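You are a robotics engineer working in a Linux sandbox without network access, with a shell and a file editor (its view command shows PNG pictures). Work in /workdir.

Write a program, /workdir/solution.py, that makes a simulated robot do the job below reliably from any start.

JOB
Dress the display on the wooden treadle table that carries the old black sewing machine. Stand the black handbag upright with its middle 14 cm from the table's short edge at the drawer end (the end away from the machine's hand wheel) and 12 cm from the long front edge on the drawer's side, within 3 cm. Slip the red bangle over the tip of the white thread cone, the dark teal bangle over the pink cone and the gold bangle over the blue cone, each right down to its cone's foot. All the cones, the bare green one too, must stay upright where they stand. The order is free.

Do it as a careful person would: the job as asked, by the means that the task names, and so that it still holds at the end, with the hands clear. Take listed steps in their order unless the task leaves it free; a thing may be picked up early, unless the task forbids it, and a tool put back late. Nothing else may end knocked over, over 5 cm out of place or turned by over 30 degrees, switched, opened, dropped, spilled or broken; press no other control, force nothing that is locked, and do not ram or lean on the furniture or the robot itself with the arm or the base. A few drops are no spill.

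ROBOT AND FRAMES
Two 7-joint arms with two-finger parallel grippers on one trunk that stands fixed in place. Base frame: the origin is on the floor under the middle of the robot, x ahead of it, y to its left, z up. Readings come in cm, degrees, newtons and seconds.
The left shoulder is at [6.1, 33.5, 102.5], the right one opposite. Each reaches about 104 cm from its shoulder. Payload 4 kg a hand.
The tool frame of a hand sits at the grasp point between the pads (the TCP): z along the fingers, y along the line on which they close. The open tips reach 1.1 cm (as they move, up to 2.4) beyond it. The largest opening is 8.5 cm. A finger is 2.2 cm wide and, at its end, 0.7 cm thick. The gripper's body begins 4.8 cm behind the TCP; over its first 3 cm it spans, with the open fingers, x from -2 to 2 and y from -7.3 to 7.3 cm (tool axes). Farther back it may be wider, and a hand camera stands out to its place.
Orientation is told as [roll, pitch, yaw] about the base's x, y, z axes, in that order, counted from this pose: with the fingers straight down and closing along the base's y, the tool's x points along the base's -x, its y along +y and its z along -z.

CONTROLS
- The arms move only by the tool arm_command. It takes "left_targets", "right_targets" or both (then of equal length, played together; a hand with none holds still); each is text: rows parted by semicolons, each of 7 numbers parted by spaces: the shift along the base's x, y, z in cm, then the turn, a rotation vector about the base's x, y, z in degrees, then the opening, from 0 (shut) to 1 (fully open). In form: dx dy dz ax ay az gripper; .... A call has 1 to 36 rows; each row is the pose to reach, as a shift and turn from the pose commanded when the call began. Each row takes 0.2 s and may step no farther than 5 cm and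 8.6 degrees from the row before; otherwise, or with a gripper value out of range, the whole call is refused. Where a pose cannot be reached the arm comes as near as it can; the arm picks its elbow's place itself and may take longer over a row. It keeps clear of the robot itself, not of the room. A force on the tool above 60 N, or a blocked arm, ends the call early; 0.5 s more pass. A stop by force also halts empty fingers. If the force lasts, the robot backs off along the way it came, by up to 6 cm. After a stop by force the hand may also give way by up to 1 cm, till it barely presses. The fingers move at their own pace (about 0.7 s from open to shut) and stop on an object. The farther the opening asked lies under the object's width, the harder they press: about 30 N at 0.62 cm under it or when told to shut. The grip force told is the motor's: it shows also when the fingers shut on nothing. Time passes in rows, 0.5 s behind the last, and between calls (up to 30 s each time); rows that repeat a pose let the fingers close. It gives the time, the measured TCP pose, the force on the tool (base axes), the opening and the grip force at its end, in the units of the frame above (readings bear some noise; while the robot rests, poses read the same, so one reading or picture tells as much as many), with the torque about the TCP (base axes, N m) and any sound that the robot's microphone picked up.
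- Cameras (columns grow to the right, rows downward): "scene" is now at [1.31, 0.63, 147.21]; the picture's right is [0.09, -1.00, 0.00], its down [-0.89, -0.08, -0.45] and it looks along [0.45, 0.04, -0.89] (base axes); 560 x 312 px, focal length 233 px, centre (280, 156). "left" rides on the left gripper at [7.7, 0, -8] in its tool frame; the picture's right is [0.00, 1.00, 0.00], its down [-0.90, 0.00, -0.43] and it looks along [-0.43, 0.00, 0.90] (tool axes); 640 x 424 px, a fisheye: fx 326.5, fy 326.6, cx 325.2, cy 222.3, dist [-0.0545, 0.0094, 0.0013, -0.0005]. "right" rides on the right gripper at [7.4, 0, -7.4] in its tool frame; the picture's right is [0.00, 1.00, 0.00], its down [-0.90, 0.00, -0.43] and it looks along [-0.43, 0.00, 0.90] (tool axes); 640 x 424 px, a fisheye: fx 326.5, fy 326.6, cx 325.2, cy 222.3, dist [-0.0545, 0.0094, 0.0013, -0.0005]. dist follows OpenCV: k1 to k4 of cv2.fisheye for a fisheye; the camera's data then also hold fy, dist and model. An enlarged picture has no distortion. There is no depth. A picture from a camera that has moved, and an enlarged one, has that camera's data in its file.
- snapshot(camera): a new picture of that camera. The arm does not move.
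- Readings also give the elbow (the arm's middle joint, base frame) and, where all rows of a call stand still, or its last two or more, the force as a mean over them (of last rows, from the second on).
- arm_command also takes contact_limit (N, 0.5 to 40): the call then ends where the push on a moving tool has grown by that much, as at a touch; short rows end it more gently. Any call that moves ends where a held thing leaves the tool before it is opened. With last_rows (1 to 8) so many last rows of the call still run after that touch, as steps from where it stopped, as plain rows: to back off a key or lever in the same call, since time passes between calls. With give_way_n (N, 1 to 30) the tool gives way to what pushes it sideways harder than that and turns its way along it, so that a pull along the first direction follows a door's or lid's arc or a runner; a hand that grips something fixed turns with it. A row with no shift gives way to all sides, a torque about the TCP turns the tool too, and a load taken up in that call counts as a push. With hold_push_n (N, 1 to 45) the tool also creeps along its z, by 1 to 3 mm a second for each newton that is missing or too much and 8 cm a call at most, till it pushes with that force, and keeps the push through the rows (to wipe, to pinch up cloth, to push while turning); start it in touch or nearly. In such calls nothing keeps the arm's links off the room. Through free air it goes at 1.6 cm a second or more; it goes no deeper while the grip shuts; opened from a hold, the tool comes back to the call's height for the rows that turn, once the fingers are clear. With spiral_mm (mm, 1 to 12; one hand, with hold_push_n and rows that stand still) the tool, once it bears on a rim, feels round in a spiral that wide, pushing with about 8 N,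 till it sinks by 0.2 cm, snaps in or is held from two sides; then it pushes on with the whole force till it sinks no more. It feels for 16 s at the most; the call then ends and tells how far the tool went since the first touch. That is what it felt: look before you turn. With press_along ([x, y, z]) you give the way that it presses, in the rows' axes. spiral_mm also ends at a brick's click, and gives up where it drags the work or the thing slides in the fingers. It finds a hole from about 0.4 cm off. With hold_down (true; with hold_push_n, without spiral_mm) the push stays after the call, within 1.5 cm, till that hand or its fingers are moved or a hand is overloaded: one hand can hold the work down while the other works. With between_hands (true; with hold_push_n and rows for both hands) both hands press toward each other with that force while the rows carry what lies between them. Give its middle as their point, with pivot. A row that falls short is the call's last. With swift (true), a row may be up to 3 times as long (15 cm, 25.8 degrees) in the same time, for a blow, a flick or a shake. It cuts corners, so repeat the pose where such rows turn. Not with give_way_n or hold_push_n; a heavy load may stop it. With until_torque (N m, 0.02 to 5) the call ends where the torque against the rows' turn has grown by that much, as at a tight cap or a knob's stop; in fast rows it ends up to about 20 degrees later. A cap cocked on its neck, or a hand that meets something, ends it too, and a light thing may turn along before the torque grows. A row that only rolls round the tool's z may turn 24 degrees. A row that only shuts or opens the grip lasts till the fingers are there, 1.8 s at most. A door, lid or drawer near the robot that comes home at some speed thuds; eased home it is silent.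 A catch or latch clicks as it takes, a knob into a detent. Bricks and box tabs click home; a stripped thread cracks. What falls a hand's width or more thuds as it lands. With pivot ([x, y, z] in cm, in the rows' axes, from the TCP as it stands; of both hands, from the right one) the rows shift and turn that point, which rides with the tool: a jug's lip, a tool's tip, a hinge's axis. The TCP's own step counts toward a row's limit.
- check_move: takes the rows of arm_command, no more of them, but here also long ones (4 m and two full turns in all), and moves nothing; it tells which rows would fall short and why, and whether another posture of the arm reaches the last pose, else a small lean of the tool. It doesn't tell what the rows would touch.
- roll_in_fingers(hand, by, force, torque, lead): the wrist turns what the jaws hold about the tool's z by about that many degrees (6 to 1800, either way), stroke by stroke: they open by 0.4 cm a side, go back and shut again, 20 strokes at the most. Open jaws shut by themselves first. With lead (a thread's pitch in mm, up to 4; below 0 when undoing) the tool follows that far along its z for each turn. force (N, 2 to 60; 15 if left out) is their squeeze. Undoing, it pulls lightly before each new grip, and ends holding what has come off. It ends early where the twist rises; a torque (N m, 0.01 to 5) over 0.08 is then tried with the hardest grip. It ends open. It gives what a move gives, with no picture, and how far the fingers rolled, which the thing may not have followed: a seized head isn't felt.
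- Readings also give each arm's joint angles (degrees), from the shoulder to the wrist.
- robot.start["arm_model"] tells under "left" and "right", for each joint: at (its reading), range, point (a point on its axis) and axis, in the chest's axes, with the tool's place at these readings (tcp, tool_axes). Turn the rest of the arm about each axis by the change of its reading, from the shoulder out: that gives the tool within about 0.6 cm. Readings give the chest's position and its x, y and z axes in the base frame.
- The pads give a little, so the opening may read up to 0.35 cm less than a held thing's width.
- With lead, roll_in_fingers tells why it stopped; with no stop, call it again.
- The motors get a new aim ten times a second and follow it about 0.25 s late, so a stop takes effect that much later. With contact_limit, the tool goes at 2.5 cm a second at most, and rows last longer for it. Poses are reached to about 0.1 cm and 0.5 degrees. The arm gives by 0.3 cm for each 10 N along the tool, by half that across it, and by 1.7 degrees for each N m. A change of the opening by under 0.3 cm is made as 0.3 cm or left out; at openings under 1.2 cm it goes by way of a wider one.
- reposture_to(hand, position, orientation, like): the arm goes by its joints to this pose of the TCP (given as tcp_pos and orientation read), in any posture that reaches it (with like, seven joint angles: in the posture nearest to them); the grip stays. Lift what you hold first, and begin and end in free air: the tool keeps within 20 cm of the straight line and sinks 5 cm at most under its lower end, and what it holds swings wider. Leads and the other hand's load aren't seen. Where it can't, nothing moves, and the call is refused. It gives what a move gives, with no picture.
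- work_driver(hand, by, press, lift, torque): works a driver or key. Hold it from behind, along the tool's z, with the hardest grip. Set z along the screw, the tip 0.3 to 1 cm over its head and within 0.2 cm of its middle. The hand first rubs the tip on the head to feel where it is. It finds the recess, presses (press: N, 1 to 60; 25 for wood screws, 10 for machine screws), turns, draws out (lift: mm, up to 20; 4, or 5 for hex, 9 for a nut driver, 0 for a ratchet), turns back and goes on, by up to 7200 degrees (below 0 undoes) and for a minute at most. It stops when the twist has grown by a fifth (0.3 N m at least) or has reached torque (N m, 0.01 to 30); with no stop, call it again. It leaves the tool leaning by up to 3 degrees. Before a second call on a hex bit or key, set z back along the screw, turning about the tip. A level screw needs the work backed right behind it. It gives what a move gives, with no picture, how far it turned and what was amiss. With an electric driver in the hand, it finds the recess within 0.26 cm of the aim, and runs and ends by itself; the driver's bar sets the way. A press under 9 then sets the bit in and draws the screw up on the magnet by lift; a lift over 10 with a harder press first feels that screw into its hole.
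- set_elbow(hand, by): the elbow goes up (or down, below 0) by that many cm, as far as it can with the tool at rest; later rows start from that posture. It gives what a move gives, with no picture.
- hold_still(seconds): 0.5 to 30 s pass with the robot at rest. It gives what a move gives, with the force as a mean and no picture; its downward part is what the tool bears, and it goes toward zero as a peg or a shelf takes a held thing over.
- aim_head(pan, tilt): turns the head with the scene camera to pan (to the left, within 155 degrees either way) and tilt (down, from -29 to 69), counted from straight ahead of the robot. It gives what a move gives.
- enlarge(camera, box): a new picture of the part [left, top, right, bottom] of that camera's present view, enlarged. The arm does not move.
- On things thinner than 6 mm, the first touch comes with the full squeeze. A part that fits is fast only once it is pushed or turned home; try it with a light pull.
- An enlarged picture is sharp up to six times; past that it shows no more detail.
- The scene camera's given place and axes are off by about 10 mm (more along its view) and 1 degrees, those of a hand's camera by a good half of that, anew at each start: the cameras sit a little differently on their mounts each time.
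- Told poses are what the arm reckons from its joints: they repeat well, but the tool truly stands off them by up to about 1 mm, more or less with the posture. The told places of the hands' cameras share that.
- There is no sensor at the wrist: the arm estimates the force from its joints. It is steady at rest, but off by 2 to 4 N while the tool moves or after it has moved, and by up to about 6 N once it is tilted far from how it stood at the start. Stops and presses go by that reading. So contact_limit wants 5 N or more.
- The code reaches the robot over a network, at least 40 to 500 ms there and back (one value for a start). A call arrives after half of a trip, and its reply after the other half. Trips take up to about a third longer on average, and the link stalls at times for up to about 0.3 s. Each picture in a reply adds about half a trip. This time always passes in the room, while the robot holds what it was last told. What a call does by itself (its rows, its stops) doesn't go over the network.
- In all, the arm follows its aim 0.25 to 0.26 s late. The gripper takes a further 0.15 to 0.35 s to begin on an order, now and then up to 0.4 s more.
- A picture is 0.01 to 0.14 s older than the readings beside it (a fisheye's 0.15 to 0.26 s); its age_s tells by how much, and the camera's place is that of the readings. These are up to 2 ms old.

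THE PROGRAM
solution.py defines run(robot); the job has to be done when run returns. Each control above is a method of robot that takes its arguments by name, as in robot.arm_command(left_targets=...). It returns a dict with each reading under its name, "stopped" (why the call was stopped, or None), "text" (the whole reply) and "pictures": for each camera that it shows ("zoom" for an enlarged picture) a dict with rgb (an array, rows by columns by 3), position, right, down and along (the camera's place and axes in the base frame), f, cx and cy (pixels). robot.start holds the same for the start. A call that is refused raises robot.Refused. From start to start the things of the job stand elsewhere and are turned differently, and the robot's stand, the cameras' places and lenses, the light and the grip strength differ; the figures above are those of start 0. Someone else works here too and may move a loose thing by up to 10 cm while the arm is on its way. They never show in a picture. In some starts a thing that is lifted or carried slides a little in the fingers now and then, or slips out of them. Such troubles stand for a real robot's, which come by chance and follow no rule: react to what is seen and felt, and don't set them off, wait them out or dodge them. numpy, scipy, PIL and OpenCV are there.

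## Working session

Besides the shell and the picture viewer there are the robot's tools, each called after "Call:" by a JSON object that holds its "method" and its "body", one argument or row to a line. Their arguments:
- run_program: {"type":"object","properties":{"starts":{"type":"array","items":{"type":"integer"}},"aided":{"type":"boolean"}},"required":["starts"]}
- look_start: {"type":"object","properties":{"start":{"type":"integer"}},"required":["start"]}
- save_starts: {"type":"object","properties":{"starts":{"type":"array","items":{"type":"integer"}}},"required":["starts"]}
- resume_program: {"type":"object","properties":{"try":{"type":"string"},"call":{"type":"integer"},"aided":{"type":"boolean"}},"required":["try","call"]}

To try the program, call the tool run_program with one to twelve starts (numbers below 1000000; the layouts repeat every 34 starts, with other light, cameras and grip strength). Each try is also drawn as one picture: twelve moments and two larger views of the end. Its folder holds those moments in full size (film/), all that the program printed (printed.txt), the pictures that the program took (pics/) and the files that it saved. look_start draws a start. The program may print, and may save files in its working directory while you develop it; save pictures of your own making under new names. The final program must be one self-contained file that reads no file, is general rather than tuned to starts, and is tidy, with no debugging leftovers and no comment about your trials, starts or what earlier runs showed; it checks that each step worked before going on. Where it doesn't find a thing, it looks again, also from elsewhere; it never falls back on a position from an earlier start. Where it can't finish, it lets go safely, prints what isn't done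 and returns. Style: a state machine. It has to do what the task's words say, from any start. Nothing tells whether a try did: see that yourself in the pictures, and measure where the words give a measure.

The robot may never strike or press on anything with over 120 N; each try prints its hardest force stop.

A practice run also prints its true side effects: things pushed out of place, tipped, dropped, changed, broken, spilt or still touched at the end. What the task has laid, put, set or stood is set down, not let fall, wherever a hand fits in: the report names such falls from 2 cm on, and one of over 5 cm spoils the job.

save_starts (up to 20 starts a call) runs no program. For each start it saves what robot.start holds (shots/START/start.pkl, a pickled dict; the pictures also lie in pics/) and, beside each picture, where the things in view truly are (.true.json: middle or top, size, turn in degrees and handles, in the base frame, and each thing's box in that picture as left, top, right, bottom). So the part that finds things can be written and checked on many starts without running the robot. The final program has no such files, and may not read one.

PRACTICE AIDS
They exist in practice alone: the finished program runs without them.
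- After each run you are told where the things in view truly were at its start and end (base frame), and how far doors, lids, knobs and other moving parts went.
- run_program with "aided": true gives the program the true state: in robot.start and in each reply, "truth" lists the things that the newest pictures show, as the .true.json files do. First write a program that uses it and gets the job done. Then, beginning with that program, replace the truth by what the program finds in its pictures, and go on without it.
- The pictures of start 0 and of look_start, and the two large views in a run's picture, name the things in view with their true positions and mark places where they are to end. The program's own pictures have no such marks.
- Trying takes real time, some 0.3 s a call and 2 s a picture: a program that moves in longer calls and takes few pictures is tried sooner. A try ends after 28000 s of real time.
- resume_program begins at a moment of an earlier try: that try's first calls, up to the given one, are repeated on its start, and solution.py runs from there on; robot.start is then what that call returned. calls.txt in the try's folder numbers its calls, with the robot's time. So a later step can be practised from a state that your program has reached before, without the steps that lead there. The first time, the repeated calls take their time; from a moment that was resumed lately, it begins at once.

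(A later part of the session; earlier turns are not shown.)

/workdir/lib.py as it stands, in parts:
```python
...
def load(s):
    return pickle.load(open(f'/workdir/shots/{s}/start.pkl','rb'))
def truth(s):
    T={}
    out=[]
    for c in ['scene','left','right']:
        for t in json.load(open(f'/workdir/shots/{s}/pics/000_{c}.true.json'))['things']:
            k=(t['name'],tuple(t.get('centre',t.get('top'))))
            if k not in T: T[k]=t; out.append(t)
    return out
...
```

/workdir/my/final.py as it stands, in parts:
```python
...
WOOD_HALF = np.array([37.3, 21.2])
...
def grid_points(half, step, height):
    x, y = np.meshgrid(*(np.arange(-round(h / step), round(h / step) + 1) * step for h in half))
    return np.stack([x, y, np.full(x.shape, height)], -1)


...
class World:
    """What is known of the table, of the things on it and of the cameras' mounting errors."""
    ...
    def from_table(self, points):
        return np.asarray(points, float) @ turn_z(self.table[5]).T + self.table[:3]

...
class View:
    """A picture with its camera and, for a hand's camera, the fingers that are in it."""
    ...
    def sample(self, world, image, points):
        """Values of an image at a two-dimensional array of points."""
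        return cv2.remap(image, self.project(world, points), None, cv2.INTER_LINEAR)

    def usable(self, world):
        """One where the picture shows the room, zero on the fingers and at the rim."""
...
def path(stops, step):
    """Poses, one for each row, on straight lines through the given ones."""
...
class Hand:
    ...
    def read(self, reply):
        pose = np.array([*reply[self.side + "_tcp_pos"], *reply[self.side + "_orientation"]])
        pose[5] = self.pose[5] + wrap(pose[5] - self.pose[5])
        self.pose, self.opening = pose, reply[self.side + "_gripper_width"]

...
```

```bash
cd /workdir && cat src/c_plan.py src/d_hand.py
```

```text
# ---------------------------------------------------------------------------- planning

def ring_grips(world, foot, opening, skip, tilt=RING_TILT):
    """Poses in which the right hand holds a bangle with its foot at a point: (clearance, pose), best first."""
    surface, options = hand_surface(opening), []
    for turn in np.arange(-80.0, 81.0, 5.0) if tilt == RING_TILT else np.arange(-130.0, 101.0, 5.0):
        pose = np.array([0.0, 0.0, 0.0, 0.0, tilt, world.table[5] - 90.0 + turn])
        axes = tool_axes(pose)
        pose[:2] = (foot - axes @ (PAD_CORNER * [tilt / RING_TILT, 1.0, 1.0]))[:2]
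        pose[2] = foot[2] + RING_GRIP_HEIGHT - (axes @ PAD_CORNER)[2]
        reach = np.linalg.norm(pose[:3] - WRIST_BACK * axes[:, 2] - RIGHT_SHOULDER)
        if 25.5 < reach < 71.0:
            gap = world.clearance(surface, pose, skip)
            options.append((min(gap, 1.0) + 0.3 * min(gap, 2.0) + 0.1 * min(reach, 29.0) - 0.006 * abs(turn), gap, pose))
    return [option[1:] for option in sorted(options, key=lambda option: -option[0]) if option[1] > 0.0]


def free_spot(world, ring):
    """A place near a held bangle where it can be laid down and taken again."""
    spots = world.from_table(grid_points((18.0, 8.0), 1.0, 0.0).reshape(-1, 3) + [14.0, -8.0, 0.0])
    room = world.distance(spots + UP, [ring]) - RING_RADIUS
    cost = np.linalg.norm((spots - world.things[ring][:3])[:, :2], axis=1) + 8.0 * np.maximum(4.0 - room, 0.0)
    for spot in spots[np.argsort(cost)[:60:5]]:
        if any(gap > 0.6 for gap, _ in ring_grips(world, spot, RING_OPENING, [ring])):
            return spot
    return spots[np.argmax(room)]


def bag_gaps(world, x, y, turn):
    """For poses of the bag in the table's frame: the room round it, and how far it hangs over the edge."""
    c, s = np.cos(np.radians(turn)), np.sin(np.radians(turn))
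    gap, overhang = np.full(x.shape, 9.0), np.zeros(x.shape)
    for name, pose in world.things.items():
        if name != "bag":
            px, py = world.to_table(pose[:3])[:2]
            offsets = np.stack([c * (px - x) + s * (py - y), c * (py - y) - s * (px - x)], -1)
            radius = RING_RADIUS if name in RINGS else CONE_RADIUS
            gap = np.minimum(gap, box_distance(offsets, centred(BAG_HALF)) - radius)
    for u, v in itertools.product(np.linspace(-BAG_HALF[0], BAG_HALF[0], 13), (-BAG_HALF[1], BAG_HALF[1])):
        side = np.stack([x + c * u - s * v, y + s * u + c * v], -1)
        gap = np.minimum(gap, box_distance(side, MACHINE[0, :2]))
        overhang = np.maximum(overhang, box_distance(side, centred(TABLE_HALF)))
    return gap, overhang


def bag_route(world):
    """Poses of the bag that take it, carried low, round the other things to its goal; and the least room on the way."""
    bag = world.things["bag"]
    start = np.append(world.to_table(bag[:3])[:2], bag[5] - world.table[5])
    xs = BAG_GOAL[0] + np.arange(-6.0, max(start[0] - BAG_GOAL[0], 20.0) + 6.0, 0.75)
    ys = BAG_GOAL[1] + np.arange(-10.5, max(start[1] - BAG_GOAL[1], 4.0) + 3.0, 0.75)
    x, y, turn = np.meshgrid(xs, ys, start[2] + np.arange(-105.0, 106.0, 5.0), indexing="ij")
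    gap, overhang = bag_gaps(world, x, y, turn)
    toll = 1 + 3 * np.maximum(2.5 - gap, 0) ** 2 + 300 * np.maximum(0.6 - gap, 0) + 0.2 * overhang

    index, links = np.arange(x.size).reshape(x.shape), []
    for step in itertools.product((-1, 0, 1), repeat=3):
        if step > (0, 0, 0):
            here = tuple(slice(max(-k, 0), n - max(k, 0)) for k, n in zip(step, x.shape))
            there = tuple(slice(max(k, 0), n - max(-k, 0)) for k, n in zip(step, x.shape))
            cost = 0.375 * np.linalg.norm(step) * (toll[here] + toll[there])
            links.append((cost.ravel(), index[here].ravel(), index[there].ravel()))
    costs, sources, targets = (np.concatenate(column) for column in zip(*links))
    first = np.argmin((x - start[0]) ** 2 + (y - start[1]) ** 2 + (turn - start[2]) ** 2)
    travel, previous = dijkstra(sparse.csr_matrix((costs, (sources, targets)), shape=(x.size, x.size)),
                                directed=False, indices=first, return_predecessors=True)

    miss = np.hypot(x - BAG_GOAL[0], y - BAG_GOAL[1])
    ending = 12 * miss ** 2 + 40 * np.maximum(2.0 - gap, 0) ** 2 + 8 * overhang + np.where(miss > 2.0, np.inf, 0)
    chain = [np.argmin(travel + ending.ravel())]
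    while chain[0] != first:
        chain.insert(0, previous[chain[0]])
    route = np.stack([x, y, turn], -1).reshape(-1, 3)[chain]
    route = ndimage.uniform_filter1d(np.vstack([start, start, route[1:], route[-1], route[-1]]), 3, axis=0, mode="nearest")
    poses = [world.pose_from_table([px, py, 0.0, 0.0, 0.0, yaw]) for px, py, yaw in route]
    return np.array(poses), gap.ravel()[chain[min(3, len(chain) - 1):]].min()


# ---------------------------------------------------------------------------- moving

class Trouble(Exception):
    """A step did not go as it should."""


def path(stops, step):
    """Poses, one for each row, on straight lines through the given ones."""
    poses = []
    for start, end in zip(stops, stops[1:]):
        change = end - start
        count = int(max(np.linalg.norm(change[:3]) / step, np.linalg.norm(change[3:]) / min(7.0, 4.0 * step))) + 1
        poses += [start + change * share for share in np.arange(1, count + 1) / count]
    return poses


class Hand:
    """One arm with its gripper."""

    def __init__(self, robot, side):
        self.robot, self.side = robot, side
        self.pose, self.opening, self.asked_opening = np.zeros(6), FULL_OPENING, FULL_OPENING
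        self.read(robot.start)

    def read(self, reply):
        pose = np.array([*reply[self.side + "_tcp_pos"], *reply[self.side + "_orientation"]])
        pose[5] = self.pose[5] + wrap(pose[5] - self.pose[5])
        self.pose, self.opening = pose, reply[self.side + "_gripper_width"]

    def holds(self):
        return self.asked_opening == 0 and abs(self.opening - HELD_OPENING) < 0.4

    def rows(self, poses):
        lines, back = [], thing_axes(self.pose).T
        for pose in poses:
            turn = Rotation.from_matrix(thing_axes(pose) @ back).as_rotvec(degrees=True)
            numbers = (*(pose - self.pose)[:3], *turn, self.asked_opening / FULL_OPENING)
            lines.append(" ".join(f"{number:.3f}" for number in numbers))
        return {self.side + "_targets": ";".join(lines)}

    def reaches(self, stops):
        poses = path([self.pose, *stops], 5.0)
        return "every row is in reach" in self.robot.check_move(**self.rows(poses[::-(len(poses) // 36 + 1)][::-1]))

    def play(self, poses, **options):
        """Runs through poses, one a row. Tells whether a force stopped the hand."""
        held = self.holds()
        for part in np.array_split(poses, len(poses) // 23 + 1):
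            reply = self.robot.arm_command(**self.rows(part), **options)
            self.read(reply)
            if held and self.asked_opening == 0 and (not self.holds() or "left the tool" in (reply["stopped"] or "")):
                raise Trouble("it slipped out of the fingers")
            if reply["stopped"]:
                return True
            if np.linalg.norm((self.pose - part[-1]) * [1, 1, 1, 0.3, 0.3, 0.3]) > 1.2:
                raise Trouble("the arm fell short")
        return False

    def move(self, *stops, step=3.5):
        if self.play(path([self.pose, *stops, stops[-1], stops[-1]], step)):
            raise Trouble("the arm was stopped")

    def touch(self, goal, step, force):
        """Feels its way toward a pose. Tells whether it met something."""
        return self.play(path([self.pose, goal, goal], step), contact_limit=force)

    def set_opening(self, width):
        self.asked_opening = width
        self.play([self.pose] * 6)

    def reposture(self, pose, joints):
        self.read(self.robot.reposture_to(hand=self.side, position=pose[:3].tolist(), like=joints,
                                          orientation=wrap(pose[3:]).tolist()))
        self.pose[5] = pose[5] + wrap(self.pose[5] - pose[5])
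```

```bash
cd /workdir && cat src/e_job.py; cat src/z_dev.py
```

```text
# ---------------------------------------------------------------------------- the job

class Dresser:
    """The state machine. Each state does one step, checks it and returns the next state."""

    def __init__(self, robot):
        self.robot, self.world = robot, World()
        self.left, self.right = Hand(robot, "left"), Hand(robot, "right")
        self.hands = {"left": self.left, "right": self.right}
        self.task, self.hand = None, self.right
        self.load = None  # the held thing's place in the tool frame and its turn against the hand
        self.route = None
        self.needs_regrip = False
        self.set_down = set()  # bangles that were lowered onto their seats by hand
        self.attempts = dict.fromkeys(("bag", *RINGS), 0)
        self.searches, self.checked = 0, False

    def run(self):
        state, troubles = self.survey, 0
        while state is not None:
            try:
                state = state()
            except (Trouble, self.robot.Refused) as trouble:
                print(f"{self.task or 'looking'}, {state.__name__.replace('_', ' ')}: {trouble}")
                troubles += 1
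                state = self.after_trouble(state, troubles)
        left_over = [task for task in self.attempts if not self.is_done(task)]
        print("Not done: " + ", ".join(left_over) if left_over else "The display is dressed.")

    def after_trouble(self, state, troubles):
        if state == self.finish or troubles > MAX_TROUBLES + 2:
            return None
        if troubles > MAX_TROUBLES:
            self.attempts = dict.fromkeys(self.attempts, MAX_ATTEMPTS)
            return self.finish
        if not self.hand.holds():
            return self.let_go
        if self.task == "bag" or state in (self.lay_ring_aside, self.lower_load):
            return self.lower_load
        return self.lay_ring_aside

    # ------------------------------------------------------------------------ helpers

    def is_done(self, task):
        world = self.world
        if task not in world.things:
            return False
        if task == "bag":
            return apart(world.to_table(world.things[task][:3]), BAG_GOAL) < BAG_TOLERANCE
        return task in self.set_down and world.cone_under(task) == PAIRS[task]

    def view(self, hand):
        view = View(hand.side, self.robot.snapshot(camera=hand.side)["pictures"][hand.side], hand)
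        view.balance(self.world)
        return view

    def look(self, tolerance=0.0):
        """Looks at what is near the working hand. Tells whether anything has moved or is gone.

        The thing in work keeps its known pose unless it is seen farther from it than the tolerance.
        """
        world, views, task = self.world, [self.view(self.hand)], self.task
        before, changed = world.things.get(task), False
        if self.load is not None:
            quality, _, pose = try_pose(world, views, task, self.held_pose(), [1, 1, 1, 0, 0, 0], (1.2, 0.6, 0.3))
            if quality > FAIR:
                self.take_load(pose)
            world.things[task] = self.held_pose()
        elif task is not None and track(world, views, task, tolerance):
            changed = before is None or task not in world.things or apart(before, world.things[task]) > 0.6
        below = np.append(self.hand.pose[:2], TABLE_HEIGHT)
        for name in THINGS:
            if name != task and (name not in world.things or world.distance_to(name, below) < 25.0):
                changed |= track(world, views, name, 1.5 if name == "bag" else 0.7)
        return changed

    def take_load(self, pose):
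        offset = (pose - self.hand.pose)[:3] @ tool_axes(self.hand.pose)
        self.load = (offset * [1.0, 0.0, 1.0], pose[5] - self.hand.pose[5])  # the pads centre it

    def held_pose(self):
        offset, turn = self.load
        yaw = self.hand.pose[5] + turn if self.task == "bag" else 0.0
        return np.array([*(self.hand.pose[:3] + tool_axes(self.hand.pose) @ offset), 0.0, 0.0, yaw])

    def way_to(self, hand, goal):
        """The stops of the lowest way to a pose that keeps clear of everything."""
        surface, skip = hand_surface(max(hand.opening, hand.asked_opening)), []
        if self.load is not None and hand is self.hand:
            surface = np.vstack([surface, self.load[0] + circle(RING_RADIUS, 0.0) @ tool_axes(hand.pose)])
            skip = [self.task]
        margin = min(1.5, *(self.world.clearance(surface, pose, skip) - 0.2 for pose in (hand.pose, goal)))
        for height in (0.0, 20.0, 26.0, 32.0):
            stops = [shifted(pose, max(height - self.world.height(pose), 0.0) * UP) for pose in (hand.pose, goal)]
            if all(self.world.clearance(surface, pose, skip) > margin for pose in path(stops, 2.5)):
                break
        return [*stops, goal] if height else [goal]

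    def travel(self, hand, goal):
        hand.move(*self.way_to(hand, goal), step=3.5 if self.load is None else 1.5)

    def visit(self, hand, place):
        """Takes a hand as near as it gets to a pose in the table's frame."""
        goal = self.world.pose_from_table(place)
        if np.linalg.norm(goal - hand.pose) > 5.0:
            try:
                self.travel(hand, goal)
            except Trouble as trouble:
                print(f"{hand.side} hand, on its way: {trouble}")

    def views_from(self, places):
        views = []
        for side, place in places:
            self.visit(self.hands[side], place)
            views.append(self.view(self.hands[side]))
        return views

    def go_above(self, grips, height):
        """Takes the right hand to a height above the best grip that it can reach, and returns that grip."""
        for _, grip in grips[:8]:
            stops = self.way_to(self.right, shifted(grip, height * UP))
            if self.right.reaches([*stops, grip]):
                self.right.move(*stops, step=3.5 if self.load is None else 1.5)
                return grip
        if grips and self.load is None:
            self.visit(self.right, PARKING["right"])
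            self.right.reposture(self.right.pose, LEANING_POSTURE)
        raise Trouble("no grip is in reach" if grips else "there is no room for the hand")

    # ------------------------------------------------------------------------ states: looking

    def survey(self):
        world, pictures = self.world, self.robot.start["pictures"]
        views = [View(hand.side, pictures[hand.side], hand) for hand in (self.left, self.right)]
        wide_views = [View("scene", pictures["scene"])]
        for pan, tilt in ((0, 55), (35, 50), (-35, 50), (0, 30), (None, None)):
            world.table = find_table(world, views + wide_views)
            if world.table is not None:
                break
            if pan is None:
                print("The table was not found.")
                return None
            self.robot.aim_head(pan=pan, tilt=tilt)
            wide_views.append(View("scene", self.robot.snapshot(camera="scene")["pictures"]["scene"]))
        for view in views:
            view.balance(world)
        views += self.views_from(SURVEY)
        calibrate(world, views)
        if agreement(world, views, "table")[0] < FAIR:
            print("The table's edges were not found.")
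            return self.finish
        return self.choose

    def look_round(self):
        """Looks over the table from both sides, and from more places while something is missing."""
        self.task, views = None, []
        for places in LOOK_ROUND:
            views += self.views_from(places)
            for name in THINGS:
                track(self.world, views, name, 0.7)
            if not self.world.missing():
                break
        self.searches += bool(self.world.missing())
        self.checked = True
        return self.choose

    def choose(self):
        world = self.world
        tasks = [task for task, count in self.attempts.items()
                 if count < MAX_ATTEMPTS and not self.is_done(task) and {task, PAIRS.get(task, task)} <= set(world.things)]
        if not self.checked and (not tasks or world.missing() and self.searches < MAX_SEARCHES):
            return self.look_round
        if not tasks:
            return self.finish
        self.task = min(tasks, key=lambda task: (self.attempts[task] // 3, self.room_at_goal(task)))
        self.attempts[self.task] += 1
        self.checked = False
        self.hand, other = (self.left, self.right) if self.task == "bag" else (self.right, self.left)
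        self.visit(other, PARKING[other.side])
        return self.reach_bag if self.task == "bag" else self.reach_ring

    def room_at_goal(self, task):
        """Orders the work: the bag first, then the cone that leaves the hand the least room."""
        if task == "bag":
            return -1.0
        grips = ring_grips(self.world, self.world.seat(PAIRS[task])[:3], RELEASE_OPENING, [task, PAIRS[task]])
        return max((gap for gap, _ in grips), default=np.inf)

    # ------------------------------------------------------------------------ states: the bag

    def bag_grip(self):
        bag, table = self.world.things["bag"], self.world.table
        return np.array([*bag[:2], table[2] + BAG_GRIP_HEIGHT, 0.0, 0.0, table[5] + 180 + wrap(bag[5] - table[5], 180)])

    def reach_bag(self):
        self.left.asked_opening = FULL_OPENING
        for height, tolerance in ((12.0, 0.0), (6.5, 1.5)):
            self.travel(self.left, shifted(self.bag_grip(), height * UP))
            if self.look(tolerance):
                return self.withdraw
        self.route, room = bag_route(self.world)
        if room < 0.3:
            raise Trouble("its way is blocked")
        grip = self.bag_grip()
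        self.left.move(shifted(grip, 4.0 * UP), step=1.5)
        if self.left.touch(grip, 0.5, 8):
            raise Trouble("the fingers met something")
        return self.carry_bag

    def carry_bag(self):
        hand, bag = self.left, self.world.things["bag"]
        hand.set_opening(0)
        if not hand.holds():
            raise Trouble("the fingers missed it")
        self.take_load(bag)
        lifted = shifted(hand.pose, BAG_LIFT * UP)
        hand.move(lifted, step=0.5)
        hand.move(*(lifted + self.route - self.route[0]), step=1.5)
        return self.lower_load

    # ------------------------------------------------------------------------ states: a bangle

    def reach_ring(self):
        world, hand, ring = self.world, self.right, self.task
        self.set_down.discard(ring)
        aim, skip = world.things[ring].copy(), [ring, world.cone_under(ring)]
        for tilt in (RING_TILT, 30.0, 15.0, 0.0):
            grips = ring_grips(world, aim[:3], RING_OPENING, skip, tilt)
            if grips:
                break
        self.needs_regrip = tilt != RING_TILT or np.hypot(*aim[3:5]) > 8.0
        hand.asked_opening = RING_OPENING
        grip = self.go_above(grips, 14.0)
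        for lower in (3.0, None):
            if self.look():
                return self.withdraw
            grip[:2] += (world.things[ring] - aim)[:2]
            aim = world.things[ring].copy()
            if lower:
                hand.move(shifted(grip, 12.0 * UP), shifted(grip, lower * UP), step=2.0)
        if hand.touch(grip, 0.5, 8):
            raise Trouble("the fingers met something")
        return self.lift_ring

    def lift_ring(self):
        world, hand, ring = self.world, self.right, self.task
        hand.set_opening(0)
        if not hand.holds():
            raise Trouble("the fingers missed it")
        self.take_load(world.things[ring])
        if world.cone_under(ring) == PAIRS[ring] and not self.needs_regrip:
            hand.move(shifted(hand.pose, 1.5 * UP), step=0.5)
            return self.thread_ring
        hand.move(shifted(hand.pose, (RING_CARRY_HEIGHT - world.height(world.things[ring])) * UP), step=1.5)
        self.look()
        return self.carry_ring

    def carry_ring(self):
        world, hand, ring, cone = self.world, self.right, self.task, PAIRS[self.task]
        for _ in range(3):
            sag = (tool_axes(hand.pose) @ (PAD_CORNER - self.load[0]))[2] - RING_GRIP_HEIGHT
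            if self.needs_regrip or sag > 1.0 or cone not in world.things:
                break
            grips = ring_grips(world, world.seat(cone)[:3], RELEASE_OPENING, [ring, cone])
            if not grips or apart(world.things[ring], world.things[cone]) > 0.8:
                self.go_above(grips, RING_CARRY_HEIGHT - RING_SEAT + max(sag, 0.0))
                self.look()
            else:
                return self.thread_ring
        return self.lay_ring_aside

    def thread_ring(self):
        world, hand, ring = self.world, self.right, self.task
        seat = world.seat(PAIRS[ring])
        for _ in range(2):
            goal = shifted(hand.pose, (seat - self.held_pose())[:3])
            hand.move(shifted(goal, (hand.pose[2] - goal[2]) * UP), step=1.0)
            if hand.pose[2] < goal[2] + 1.0 or not hand.touch(shifted(goal, UP), 0.5, 6):
                hand.touch(shifted(goal, -0.8 * UP), 0.2, 5)
            self.look()
            if world.things[ring][2] < seat[2] + 0.6:
                self.set_down.add(ring)
                return self.let_go
        raise Trouble("it did not go down to the foot")

    def lay_ring_aside(self):
        world, hand, ring = self.world, self.right, self.task
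        world.things[ring] = self.held_pose()
        hand.move(shifted(hand.pose, max(RING_CARRY_HEIGHT - world.height(world.things[ring]), 0.0) * UP), step=1.5)
        grips = ring_grips(world, free_spot(world, ring), RING_OPENING, [ring], round(hand.pose[4] / 3) * 3.0)
        hand.move(shifted(self.go_above(grips, RING_CARRY_HEIGHT + 1.0), 5.0 * UP), step=1.5)
        return self.lower_load

    # ------------------------------------------------------------------------ states: letting go

    def lower_load(self):
        """Lowers what the hand holds till it stands on something."""
        hand = self.hand
        if self.task == "bag":
            drop = self.world.height(hand.pose) - BAG_GRIP_HEIGHT + 0.6
        else:
            drop = self.world.height(hand.pose[:3] + tool_axes(hand.pose) @ PAD_CORNER) - 0.15
        hand.touch(shifted(hand.pose, -drop * UP), 0.3, 5)
        return self.let_go

    def let_go(self):
        world, task = self.world, self.task
        if self.load is not None:
            world.things[task], self.load = self.held_pose(), None
            cone = world.cone_under(task) if task in RINGS else None
            world.things[task][2] = world.table[2]
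            if cone:
                world.things[task] = world.seat(cone)
        if self.hand.asked_opening == 0:
            self.hand.set_opening(FULL_OPENING if task == "bag" else RELEASE_OPENING)
        return self.withdraw

    def withdraw(self):
        hand, height = self.hand, 29.0 if self.hand is self.left else 18.0
        hand.move(shifted(hand.pose, max(height - self.world.height(hand.pose), 0.0) * UP), step=2.0)
        self.look()
        return self.choose

    def finish(self):
        for hand in (self.left, self.right):
            if hand.asked_opening == 0:
                hand.set_opening(RELEASE_OPENING)
            self.visit(hand, PARKING[hand.side])
        return None


def run(robot):
    Dresser(robot).run()


import json, time, traceback
def _tpose(t): return np.array([*t['centre'][:2],t['centre'][2]-t['size'][2]/2,t['tilt'],0,t['yaw']])
class Dev(Dresser):
    def __init__(self,robot):
        super().__init__(robot); self.f=open('trace.txt','w'); self.log=[]; self.truth=[]; self.now=0; self.errs=[]
        for hand in (self.left,self.right):
            def wrapread(hand=hand,orig=hand.read):
                def read(reply):
                    orig(reply); self.now=reply['time']; hand.joints=reply[hand.side+'_joint angles']
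                    if self.world.table is not None:
                        self.say('     ',hand.side[0],self.world.to_table(hand.pose[:3]).round(2),(hand.pose[3:]-[0,0,self.world.table[5]]).round(),hand.opening,np.round(hand.joints).astype(int),reply[hand.side+'_wrist_force'],reply['stopped'] or '',reply.get('heard',''),[reply[k] for k in reply if 'out of reach' in k] or '')
                return read
            hand.read=wrapread()
        for name in 'survey look_round choose reach_bag carry_bag reach_ring lift_ring carry_ring thread_ring lay_ring_aside lower_load let_go withdraw finish'.split():
            def wrapstate(name=name,orig=getattr(self,name)):
                def state():
                    self.say('==',name,self.task); t=time.process_time()
                    try: r=orig()
                    except Exception as e: self.say('!! ',repr(e)); raise
                    if name in('survey','look_round'): self.report(); self.say('   errors',{k:v.round(2) for k,v in self.world.errors.items()},'table',self.world.table.round(2))
                    return r
                state.__name__=name
                return state
            setattr(self,name,wrapstate())
    def say(self,*a): print(f'{self.now:6.1f}',*a,file=self.f,flush=True)
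    def view(self,hand):
        r=self.robot.snapshot(camera=hand.side); self.truth+=[t for t in r.get('truth',[]) if 'centre' in t]
        view=View(hand.side,r['pictures'][hand.side],hand); view.balance(self.world)
        self.log.append(dict(cam=hand.side,pose=hand.pose.tolist(),opening=hand.opening,task=self.task,held=self.load is not None,truth=r.get('truth'),table=self.world.table.tolist(),things={k:v.tolist() for k,v in self.world.things.items()},errors={k:v.tolist() for k,v in self.world.errors.items()}))
        json.dump(self.log,open('log.json','w')); self.say('   picture',len(self.log)-1)
        return view
    def report(self):
        out=[]
        for n in THINGS:
            if n not in self.world.things: out.append(n+':MISSING'); continue
            p=self.world.things[n]; kind='quilted handbag' if n=='bag' else 'bangle' if n in RINGS else 'thread cone'
            ts=[_tpose(t) for t in self.truth if t['name']==kind]
            s=f'{n}{self.world.to_table(p[:3]).round(1)}'
            if ts:
                t=min(ts,key=lambda t:np.linalg.norm((t-p)[:3]))
                if apart(t,p)<6.5 or n=='bag': s+=f' e{apart(t,p):.2f}/{p[2]-t[2]:.1f}'+(f' TILT{t[3]}' if t[3]>4 else '')
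            out.append(s)
        self.say('   ',' '.join(out)); self.truth=[]
    def look(self,*a):
        c=super().look(*a); self.report()
        if c: self.say('   CHANGED')
        return c
def run(robot):
    np.set_printoptions(precision=2,suppress=True,linewidth=200)
    d=Dev(robot); d.run(); print('time',d.now,'attempts',list(d.attempts.values()),'cpu',round(time.process_time()))
```

```bash
cd /workdir && ls runs/011_start37 runs/011_start37/pics && cat runs/011_start37/trace.txt | cut -c1-220 | head -40; cat runs/011_start37/printed.txt; cat t_plan.py lib.py sheet.py
```

```text
runs/011_start37:
calls.txt
film
film.png
log.json
pics
printed.txt
solution.py
trace.txt

runs/011_start37/pics:
000_left.json
000_left.png
000_right.json
000_right.png
000_scene.json
000_scene.png
002_left.json
002_left.png
005_left.json
005_left.png
007_right.json
007_right.png
009_right.json
009_right.png
012_right.json
012_right.png
014_right.json
014_right.png
   0.0 == survey None
   4.7       l [-90.05  73.92  36.47] [-1.  2. 32.] 8.51 [ 34  51  -2  12   0 117 118] [-2.0, 0.7, 1.1]   ['row 7 (row 7: joint 6 at its end (1 is at the shoulder); short by 2.4 cm and 3.0 degrees)']
   4.7    picture 0
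   6.0       l [-89.89  73.61  36.39] [-1.  2. 33.] 8.51 [ 34  52  -2  10   0 118 117] [-1.8, 0.6, 1.8]   ['row 1 (row 1: joint 6 at its end (1 is at the shoulder); short by 3.1 cm and 6.0 degrees)']
   6.0    picture 1
   8.8       r [-77.69  45.03  34.82] [0. 5. 8.] 8.51 [ -4  51 -32  18  26 118 176] [0.6, 1.2, 0.3]   ['row 8 (row 8: joint 6, 7 at its end (1 is at the shoulder); short by 0.9 cm and 0.0 degrees)']
   8.8    picture 2
  10.1       r [-77.54  44.86  34.74] [-0.  5.  8.] 8.51 [ -4  51 -32  18  27 117 176] [0.2, -1.0, 0.5]   ['row 1 (row 1: joint 6, 7 at its end (1 is at the shoulder); short by 3.3 cm and 2.0 degrees)']
  10.1    picture 3
  11.3       r [-77.23  44.61  34.66] [0. 4. 8.] 8.51 [ -4  51 -32  18  27 117 176] [0.7, 0.3, -0.5]   ['row 1 (row 1: joint 6, 7 at its end (1 is at the shoulder); short by 3.1 cm and 3.0 degrees)']
  11.3    picture 4
  12.7       r [-76.99  44.39  34.56] [0. 4. 7.] 8.51 [ -4  52 -32  17  27 118 176] [-1.6, 1.3, 1.1]   ['row 1 (row 1: joint 6, 7 at its end (1 is at the shoulder); short by 3.1 cm and 5.0 degrees)']
  12.7    picture 5
  12.7     bag[-32.5  -6.3   0. ] e116.62/0.1 white:MISSING pink:MISSING blue:MISSING green:MISSING red:MISSING teal:MISSING gold:MISSING
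  12.7    errors {'left': array([-0.53,  0.15, -0.5 ,  0.29, -0.36,  0.35]), 'right': array([ 0.14, -0.84,  0.45,  0.84,  0.86,  1.11]), 'scene': array([0., 0., 0., 0., 0., 0.])} table [142.81 -80.77  76.    -0.    -0.  
  12.7 == finish None
  19.8       l [-91.27  73.76  36.38] [-1.  1. 30.] 8.51 [ 35  52  -2  11   0 118 117] [0.1, 0.1, 1.9]   ['row 1 (row 1: joint 6 at its end (1 is at the shoulder); short by 3.2 cm and 3.0 degrees)']
  20.8       r [-79.81  44.    34.45] [0. 4. 4.] 8.51 [ -4  52 -32  16  27 118 176] [-0.5, 0.2, 1.3]   ['row 1 (row 1: joint 6, 7 at its end (1 is at the shoulder); short by 3.2 cm and 2.0 degrees)']
left hand, on its way: the arm fell short
left hand, on its way: the arm fell short
right hand, on its way: the arm fell short
right hand, on its way: the arm fell short
right hand, on its way: the arm fell short
right hand, on its way: the arm fell short
The table's edges were not found.
left hand, on its way: the arm fell short
right hand, on its way: the arm fell short
Not done: bag, red, teal, gold
time 20.8 attempts [0, 0, 0, 0] cpu 8
import time, sys
from lib import *
exec(open('my/final.py').read())
def tpose(t): return np.array([*t['centre'][:2],t['centre'][2]-t['size'][2]/2,0,0,t['yaw']])
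def world_of(s):
    T=truth(s); w=World()
    tb=[t for t in T if t['name']=='treadle table top']
    w.table=np.array([*tb[0]['top'],0,0,tb[0]['yaw']]) if tb else np.array({10:[60.5,8.5],12:[60.5,8.5],22:[65.5,13.5],27:[65.5,8.5],31:[65.5,13.5]}[s]+[76,0,0,-70.])
    lx=lambda p:w.to_table(p[:3])[0]
    for n,p in zip(RINGS,sorted([tpose(t) for t in T if t['name']=='bangle'],key=lx)): w.things[n]=p*[1,1,1,0,0,0]
    for n,p in zip(('green','white','pink','blue'),sorted([tpose(t) for t in T if t['name']=='thread cone'],key=lx)): w.things[n]=p*[1,1,1,0,0,0]
    w.things['bag']=tpose([t for t in T if t['name']=='quilted handbag'][0])
    return w
if __name__=='__main__':
  for s in range(34):
    w=world_of(s); t=time.time(); route,gap=bag_route(w); t=time.time()-t
    d=load(s); W=World()
    class H:
        def __init__(h,side): h.pose=np.array([*d[side+'_tcp_pos'],*d[side+'_orientation']]); h.opening=8.5
    tb=find_table(W,[View(c,d['pictures'][c],None if c=='scene' else H(c)) for c in ('left','right','scene')])
    out=f'{s} {w.table[:2]} {(tb-w.table)[[0,1,5]]} bag {(w.to_table(route[-1,:3])[:2]-BAG_GOAL).round(1)} {route[-1,5]-w.table[5]:.0f} n{len(route)} gap {gap:.1f} {t:.1f}s |'
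    w.things['bag']=route[-1]
    for r in ('teal','red','gold'):
        c=PAIRS[r]
        g,y=ring_grips(w,w.things[r][:3],8,[r])[0]; g2,y2=ring_grips(w,w.seat(c)[:3],7.8,[r,c])[0]
        w.things[r]=w.seat(c)
        out+=f' {y[5]+160:.0f}:{g:.1f} {y2[5]+160:.0f}:{g2:.1f} |'
    print(out)
import pickle, json, numpy as np
def load(s):
    return pickle.load(open(f'/workdir/shots/{s}/start.pkl','rb'))
def truth(s):
    T={}
    out=[]
    for c in ['scene','left','right']:
        for t in json.load(open(f'/workdir/shots/{s}/pics/000_{c}.true.json'))['things']:
            k=(t['name'],tuple(t.get('centre',t.get('top'))))
            if k not in T: T[k]=t; out.append(t)
    return out
from PIL import Image
import cv2
def pic(path):
    p=json.load(open(path+'.json'))
    for k in ['position','right','down','along','dist']:
        if k in p: p[k]=np.array(p[k])
    p['rgb']=np.array(Image.open(path+'.png').convert('RGB'))
    return p
def rays(p,uv):
    uv=np.atleast_2d(np.array(uv,float))
    x=(uv[:,0]-p['cx'])/p['f']; y=(uv[:,1]-p['cy'])/p.get('fy',p['f'])
    if p.get('model')=='fisheye':
        td=np.hypot(x,y); t=td.copy(); k=p['dist']
        for _ in range(10): t=td/(1+k[0]*t**2+k[1]*t**4+k[2]*t**6+k[3]*t**8)
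        s=np.sin(t)/np.maximum(td,1e-9); d=np.c_[x*s,y*s,np.cos(t)]
    else: d=np.c_[x,y,np.ones(len(x))]
    d=d@np.array([p['right'],p['down'],p['along']])
    return d/np.linalg.norm(d,axis=1,keepdims=True)
def onplane(p,uv,n,c):
    d=rays(p,uv); n=np.array(n,float); t=(np.array(c)-p['position'])@n/(d@n)
    return p['position']+d*t[:,None]
def proj(p,P):
    d=(np.asarray(P,float)-p['position'])@np.array([p['right'],p['down'],p['along']]).T
    r=np.hypot(d[...,0],d[...,1])+1e-9
    if p.get('model')=='fisheye':
        t=np.arctan2(r,d[...,2]); k=p['dist']; s=t*(1+k[0]*t**2+k[1]*t**4+k[2]*t**6+k[3]*t**8)/r
    else: s=1/np.maximum(d[...,2],1e-3)
    return np.stack([p['cx']+p['f']*d[...,0]*s,p['cy']+p.get('fy',p['f'])*d[...,1]*s],-1)
def gridview(p,f,xs,ys,S=10,step=4,gam=.7):
    X,Y=np.meshgrid(np.arange(*xs,1/S),np.arange(ys[1],ys[0],-1/S))
    uv=proj(p,f(X,Y)).astype('f4')
    im=cv2.remap(p['rgb'],uv[...,0],uv[...,1],cv2.INTER_CUBIC); im=(255*(im/255)**gam).astype('u1')
    o=im.copy()
    for x in range(xs[0],xs[1],step):
        cv2.line(o,((x-xs[0])*S,0),((x-xs[0])*S,im.shape[0]),(0,255,0),1); cv2.putText(im,str(x),((x-xs[0])*S+2,12),0,.4,(255,255,0))
    for y in range(ys[0],ys[1],step):
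        cv2.line(o,(0,(ys[1]-y)*S),(im.shape[1],(ys[1]-y)*S),(0,255,0),1); cv2.putText(im,str(y),(2,(ys[1]-y)*S-2),0,.4,(255,255,0))
    return cv2.addWeighted(im,.7,o,.3,0)
import sys,glob
from PIL import Image, ImageDraw
def sheet(files,out,cols=3,w=520):
    ims=[Image.open(f).convert('RGB') for f in files]
    h=max(int(i.height*w/i.width) for i in ims)
    S=Image.new('RGB',(cols*w,h*((len(ims)+cols-1)//cols)))
    for k,(f,i) in enumerate(zip(files,ims)):
        i=i.resize((w,int(i.height*w/i.width)),Image.LANCZOS); ImageDraw.Draw(i).text((4,4),'/'.join(f.split('/')[-3::2]),fill=(255,255,0))
        S.paste(i,((k%cols)*w,(k//cols)*h))
    S.save(out)
if __name__=='__main__':
    sheet(sys.argv[3:],'/workdir/my/a.png',int(sys.argv[1]),int(sys.argv[2]))
```

Call:
{"method": "save_starts", "body": {
  "starts": [37,41,42,43,44,45,46,47,49,50,51,52,53,54,55,57,58,60,61,62]
}}

```text
shots/37: start.pkl, pics/000_scene.true.json, pics/000_right.true.json, pics/000_left.true.json
shots/41: start.pkl, pics/000_scene.true.json, pics/000_right.true.json, pics/000_left.true.json
shots/42: start.pkl, pics/000_scene.true.json, pics/000_right.true.json, pics/000_left.true.json
shots/43: start.pkl, pics/000_scene.true.json, pics/000_right.true.json, pics/000_left.true.json
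shots/44: start.pkl, pics/000_scene.true.json, pics/000_right.true.json, pics/000_left.true.json
shots/45: start.pkl, pics/000_scene.true.json, pics/000_right.true.json, pics/000_left.true.json
shots/46: start.pkl, pics/000_scene.true.json, pics/000_right.true.json, pics/000_left.true.json
shots/47: start.pkl, pics/000_scene.true.json, pics/000_right.true.json, pics/000_left.true.json
shots/49: start.pkl, pics/000_scene.true.json, pics/000_right.true.json, pics/000_left.true.json
shots/50: start.pkl, pics/000_scene.true.json, pics/000_right.true.json, pics/000_left.true.json
shots/51: start.pkl, pics/000_scene.true.json, pics/000_right.true.json, pics/000_left.true.json
shots/52: start.pkl, pics/000_scene.true.json, pics/000_right.true.json, pics/000_left.true.json
shots/53: start.pkl, pics/000_scene.true.json, pics/000_right.true.json, pics/000_left.true.json
shots/54: start.pkl, pics/000_scene.true.json, pics/000_right.true.json, pics/000_left.true.json
shots/55: start.pkl, pics/000_scene.true.json, pics/000_right.true.json, pics/000_left.true.json
shots/57: start.pkl, pics/000_scene.true.json, pics/000_right.true.json, pics/000_left.true.json
shots/58: start.pkl, pics/000_scene.true.json, pics/000_right.true.json, pics/000_left.true.json
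shots/60: start.pkl, pics/000_scene.true.json, pics/000_right.true.json, pics/000_left.true.json
shots/61: start.pkl, pics/000_scene.true.json, pics/000_right.true.json, pics/000_left.true.json
shots/62: start.pkl, pics/000_scene.true.json, pics/000_right.true.json, pics/000_left.true.json
```

```bash
cd /workdir && python3 sheet.py 3 520 shots/37/pics/000_scene.png shots/37/pics/000_left.png shots/37/pics/000_right.png shots/41/pics/000_scene.png shots/41/pics/000_left.png shots/41/pics/000_right.png shots/42/pics/000_scene.png shots/42/pics/000_left.png shots/42/pics/000_right.png
```

```text
(no output)
```

View /workdir/my/a.png

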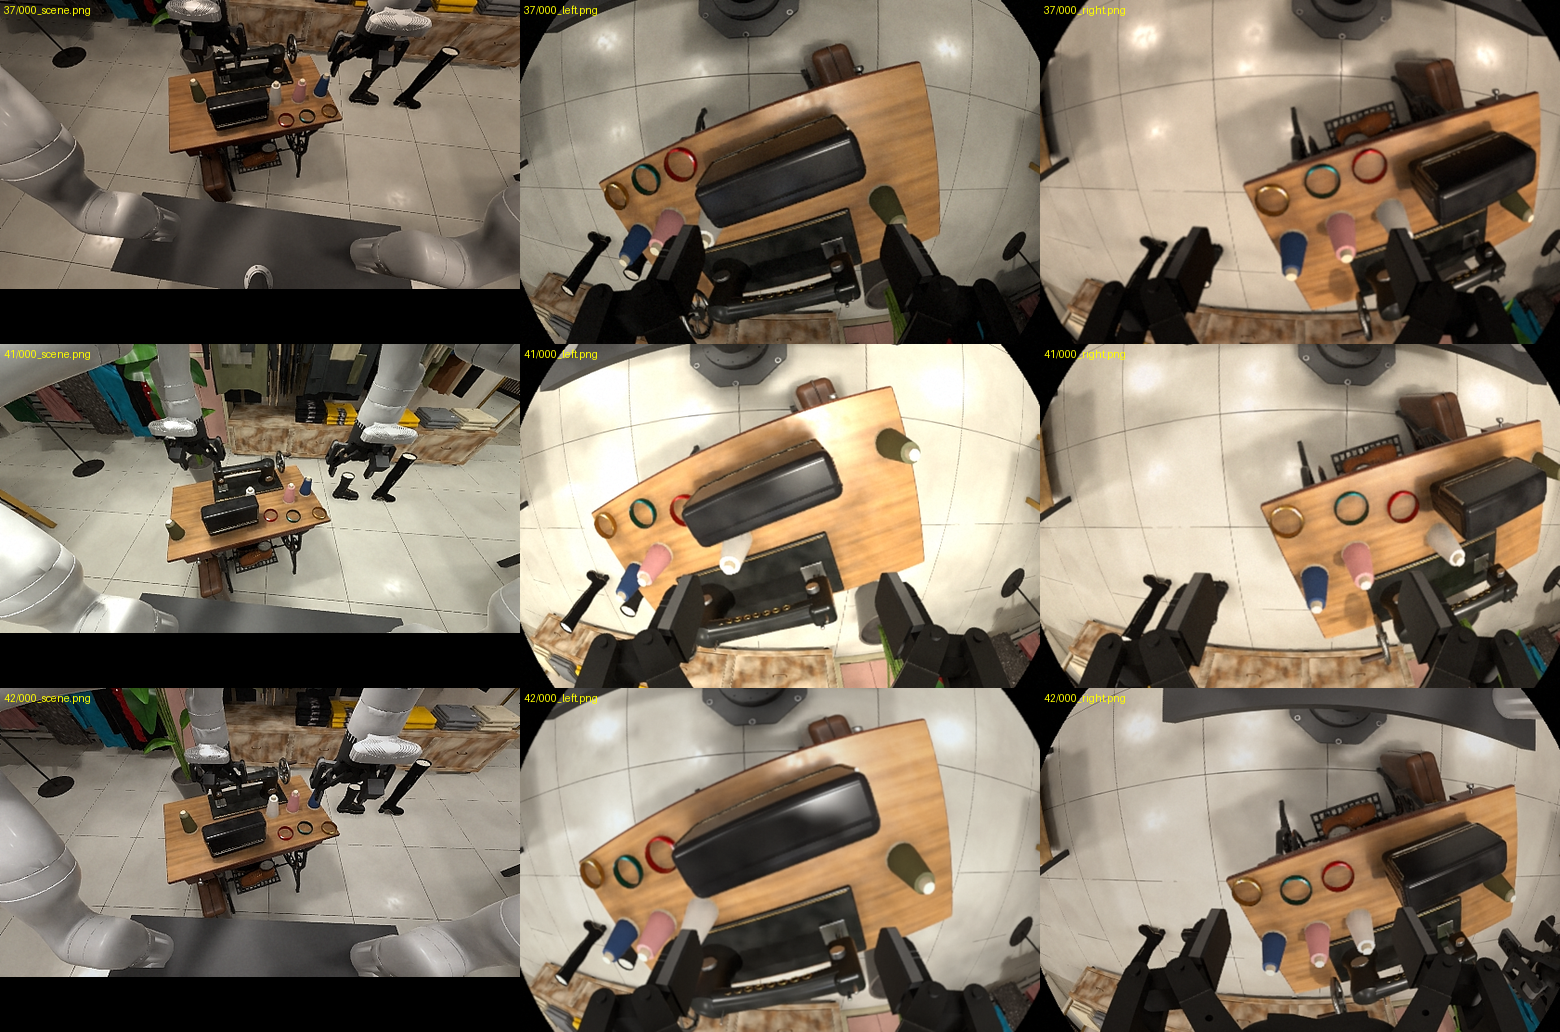

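Call:
{"method": "save_starts", "body": {
  "starts": [63,64,65,66,68,69,70,71,73,74,75,76,77,78,79,80,81,82,83,84]
}}

```text
shots/63: start.pkl, pics/000_scene.true.json, pics/000_right.true.json, pics/000_left.true.json
shots/64: start.pkl, pics/000_scene.true.json, pics/000_right.true.json, pics/000_left.true.json
shots/65: start.pkl, pics/000_scene.true.json, pics/000_right.true.json, pics/000_left.true.json
shots/66: start.pkl, pics/000_scene.true.json, pics/000_right.true.json, pics/000_left.true.json
shots/68: start.pkl, pics/000_scene.true.json, pics/000_right.true.json, pics/000_left.true.json
shots/69: start.pkl, pics/000_scene.true.json, pics/000_right.true.json, pics/000_left.true.json
shots/70: start.pkl, pics/000_scene.true.json, pics/000_right.true.json, pics/000_left.true.json
shots/71: start.pkl, pics/000_scene.true.json, pics/000_right.true.json, pics/000_left.true.json
shots/73: start.pkl, pics/000_scene.true.json, pics/000_right.true.json, pics/000_left.true.json
shots/74: start.pkl, pics/000_scene.true.json, pics/000_right.true.json, pics/000_left.true.json
shots/75: start.pkl, pics/000_scene.true.json, pics/000_right.true.json, pics/000_left.true.json
shots/76: start.pkl, pics/000_scene.true.json, pics/000_right.true.json, pics/000_left.true.json
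shots/77: start.pkl, pics/000_scene.true.json, pics/000_right.true.json, pics/000_left.true.json
shots/78: start.pkl, pics/000_scene.true.json, pics/000_right.true.json, pics/000_left.true.json
shots/79: start.pkl, pics/000_scene.true.json, pics/000_right.true.json, pics/000_left.true.json
shots/80: start.pkl, pics/000_scene.true.json, pics/000_right.true.json, pics/000_left.true.json
shots/81: start.pkl, pics/000_scene.true.json, pics/000_right.true.json, pics/000_left.true.json
shots/82: start.pkl, pics/000_scene.true.json, pics/000_right.true.json, pics/000_left.true.json
shots/83: start.pkl, pics/000_scene.true.json, pics/000_right.true.json, pics/000_left.true.json
shots/84: start.pkl, pics/000_scene.true.json, pics/000_right.true.json, pics/000_left.true.json
```

Call:
{"method": "save_starts", "body": {
  "starts": [85,86,87,88,89,90,91,92,93,94,95,96,97,98,99,100,101,102,103,104]
}}

```text
shots/85: start.pkl, pics/000_scene.true.json, pics/000_right.true.json, pics/000_left.true.json
shots/86: start.pkl, pics/000_scene.true.json, pics/000_right.true.json, pics/000_left.true.json
shots/87: start.pkl, pics/000_scene.true.json, pics/000_right.true.json, pics/000_left.true.json
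shots/88: start.pkl, pics/000_scene.true.json, pics/000_right.true.json, pics/000_left.true.json
shots/89: start.pkl, pics/000_scene.true.json, pics/000_right.true.json, pics/000_left.true.json
shots/90: start.pkl, pics/000_scene.true.json, pics/000_right.true.json, pics/000_left.true.json
shots/91: start.pkl, pics/000_scene.true.json, pics/000_right.true.json, pics/000_left.true.json
shots/92: start.pkl, pics/000_scene.true.json, pics/000_right.true.json, pics/000_left.true.json
shots/93: start.pkl, pics/000_scene.true.json, pics/000_right.true.json, pics/000_left.true.json
shots/94: start.pkl, pics/000_scene.true.json, pics/000_right.true.json, pics/000_left.true.json
shots/95: start.pkl, pics/000_scene.true.json, pics/000_right.true.json, pics/000_left.true.json
shots/96: start.pkl, pics/000_scene.true.json, pics/000_right.true.json, pics/000_left.true.json
shots/97: start.pkl, pics/000_scene.true.json, pics/000_right.true.json, pics/000_left.true.json
shots/98: start.pkl, pics/000_scene.true.json, pics/000_right.true.json, pics/000_left.true.json
shots/99: start.pkl, pics/000_scene.true.json, pics/000_right.true.json, pics/000_left.true.json
shots/100: start.pkl, pics/000_scene.true.json, pics/000_right.true.json, pics/000_left.true.json
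shots/101: start.pkl, pics/000_scene.true.json, pics/000_right.true.json, pics/000_left.true.json
shots/102: start.pkl, pics/000_scene.true.json, pics/000_right.true.json, pics/000_left.true.json
shots/103: start.pkl, pics/000_scene.true.json, pics/000_right.true.json, pics/000_left.true.json
shots/104: start.pkl, pics/000_scene.true.json, pics/000_right.true.json, pics/000_left.true.json
```

```bash
cd /workdir && cat > t_wood.py <<'E'
import os
from lib import *
exec(open('my/final.py').read())
def table_of(s):
    for k in (s,s%34,s%34+34,s%34+68):
        if os.path.exists(f'shots/{k}'):
            tb=[t for t in truth(k) if t['name']=='treadle table top']
            if tb: return np.array([*tb[0]['top'],0,0,tb[0]['yaw']]),k==s
    return np.array({10:[60.5,8.5],12:[60.5,8.5],22:[65.5,13.5],27:[65.5,8.5],31:[65.5,13.5]}[s%34]+[76,0,0,-70.]),False
class H:
    def __init__(h,d,side): h.pose=np.array([*d[side+'_tcp_pos'],*d[side+'_orientation']]); h.opening=8.5
STARTS=sorted(int(s) for s in os.listdir('shots'))
if __name__=='__main__':
  R={c:[] for c in ('left','right','scene')}
  for s in STARTS:
    d=load(s); w=World(); w.table,own=table_of(s)
    if not own: continue
    for c in R:
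        v=View(c,d['pictures'][c],None if c=='scene' else H(d,c))
        P=w.from_table(grid_points(WOOD_HALF,0.5,0.)); col=v.sample(w,v.rgb,P)[v.sample(w,v.usable(w),P)>.9]
        wm=np.log(col[:,0]/col[:,2]); sel=(col[:,0]>np.percentile(col[:,0],55))
        wood=np.median(col[sel],0)
        allc=v.rgb[v.usable(w)>.9]; br=allc[:,1]>np.percentile(allc[:,1],60)
        fl=np.median(allc[br],0)
        R[c].append([s,np.log(wood[0]/wood[2]),np.log(fl[0]/fl[2]),np.log(wood[0]/wood[2])-np.log(fl[0]/fl[2]),wood[0],fl[0],wood[0]/fl[0],*np.percentile(wm[sel]-np.log(fl[0]/fl[2]),[15,90])])
  np.set_printoptions(precision=2,suppress=True,linewidth=200)
  for c in R:
    a=np.array(R[c]); print(c,len(a)); print(np.percentile(a[:,1:],[0,5,50,95,100],axis=0)); print('argmin',a[a[:,1:].argmin(0),0],'argmax',a[a[:,1:].argmax(0),0])
  print(sorted({tuple(table_of(s)[0][[0,1,2,5]].round(1)) for s in STARTS}))
E
python3 t_wood.py
```

```text
left 76
[[  0.59   0.05   0.45 157.01 163.97   0.91   0.03   0.62]
 [  0.62   0.08   0.5  167.36 177.91   0.93   0.14   0.63]
 [  0.73   0.17   0.56 200.05 210.95   0.95   0.29   0.66]
 [  0.83   0.27   0.6  250.   256.53   0.98   0.36   0.68]
 [  0.92   0.34   0.61 256.59 258.45   0.99   0.41   0.72]]
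argmin [32. 32. 43. 33. 85. 96. 43.  0.] argmax [85. 85. 47. 41. 41. 30. 17. 30.]
right 76
[[  0.58   0.     0.55 158.1  181.71   0.8    0.06   0.67]
 [  0.61   0.03   0.56 165.68 184.93   0.84   0.16   0.68]
 [  0.74   0.14   0.59 192.03 217.17   0.89   0.36   0.69]
 [  0.82   0.22   0.63 240.42 258.14   0.95   0.45   0.72]
 [  0.85   0.26   0.65 256.7  258.75   0.99   0.52   0.77]]
argmin [ 0. 93. 75.  0.  0. 98. 42. 32.] argmax [15. 15. 30.  8.  8.  8. 57. 30.]
scene 76
[[  0.57  -0.04   0.57 138.88 148.48   0.89   0.11   0.66]
 [  0.68   0.09   0.58 143.61 153.32   0.9    0.23   0.68]
 [  0.77   0.17   0.61 166.74 176.47   0.94   0.39   0.7 ]
 [  0.84   0.22   0.64 197.97 216.03   0.97   0.49   0.72]
 [  0.89   0.28   0.64 214.75 232.9    0.98   0.5    0.74]]
argmin [33. 33. 43. 66. 94. 28. 20. 32.] argmax [29. 29. 37.  2.  2. 65. 65. 37.]
[(np.float64(55.5), np.float64(3.5), np.float64(76.0), np.float64(-70.0)), (np.float64(55.5), np.float64(8.5), np.float64(76.0), np.float64(-70.0)), (np.float64(55.5), np.float64(13.5), np.float64(76.0), np.float64(-70.0)), (np.float64(60.5), np.float64(3.5), np.float64(76.0), np.float64(-70.0)), (np.float64(60.5), np.float64(8.5), np.float64(76.0), np.float64(-70.0)), (np.float64(60.5), np.float64(13.5), np.float64(76.0), np.float64(-70.0)), (np.float64(65.5), np.float64(8.5), np.float64(76.0), np.float64(-70.0)), (np.float64(65.5), np.float64(13.5), np.float64(76.0), np.float64(-70.0))]
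```

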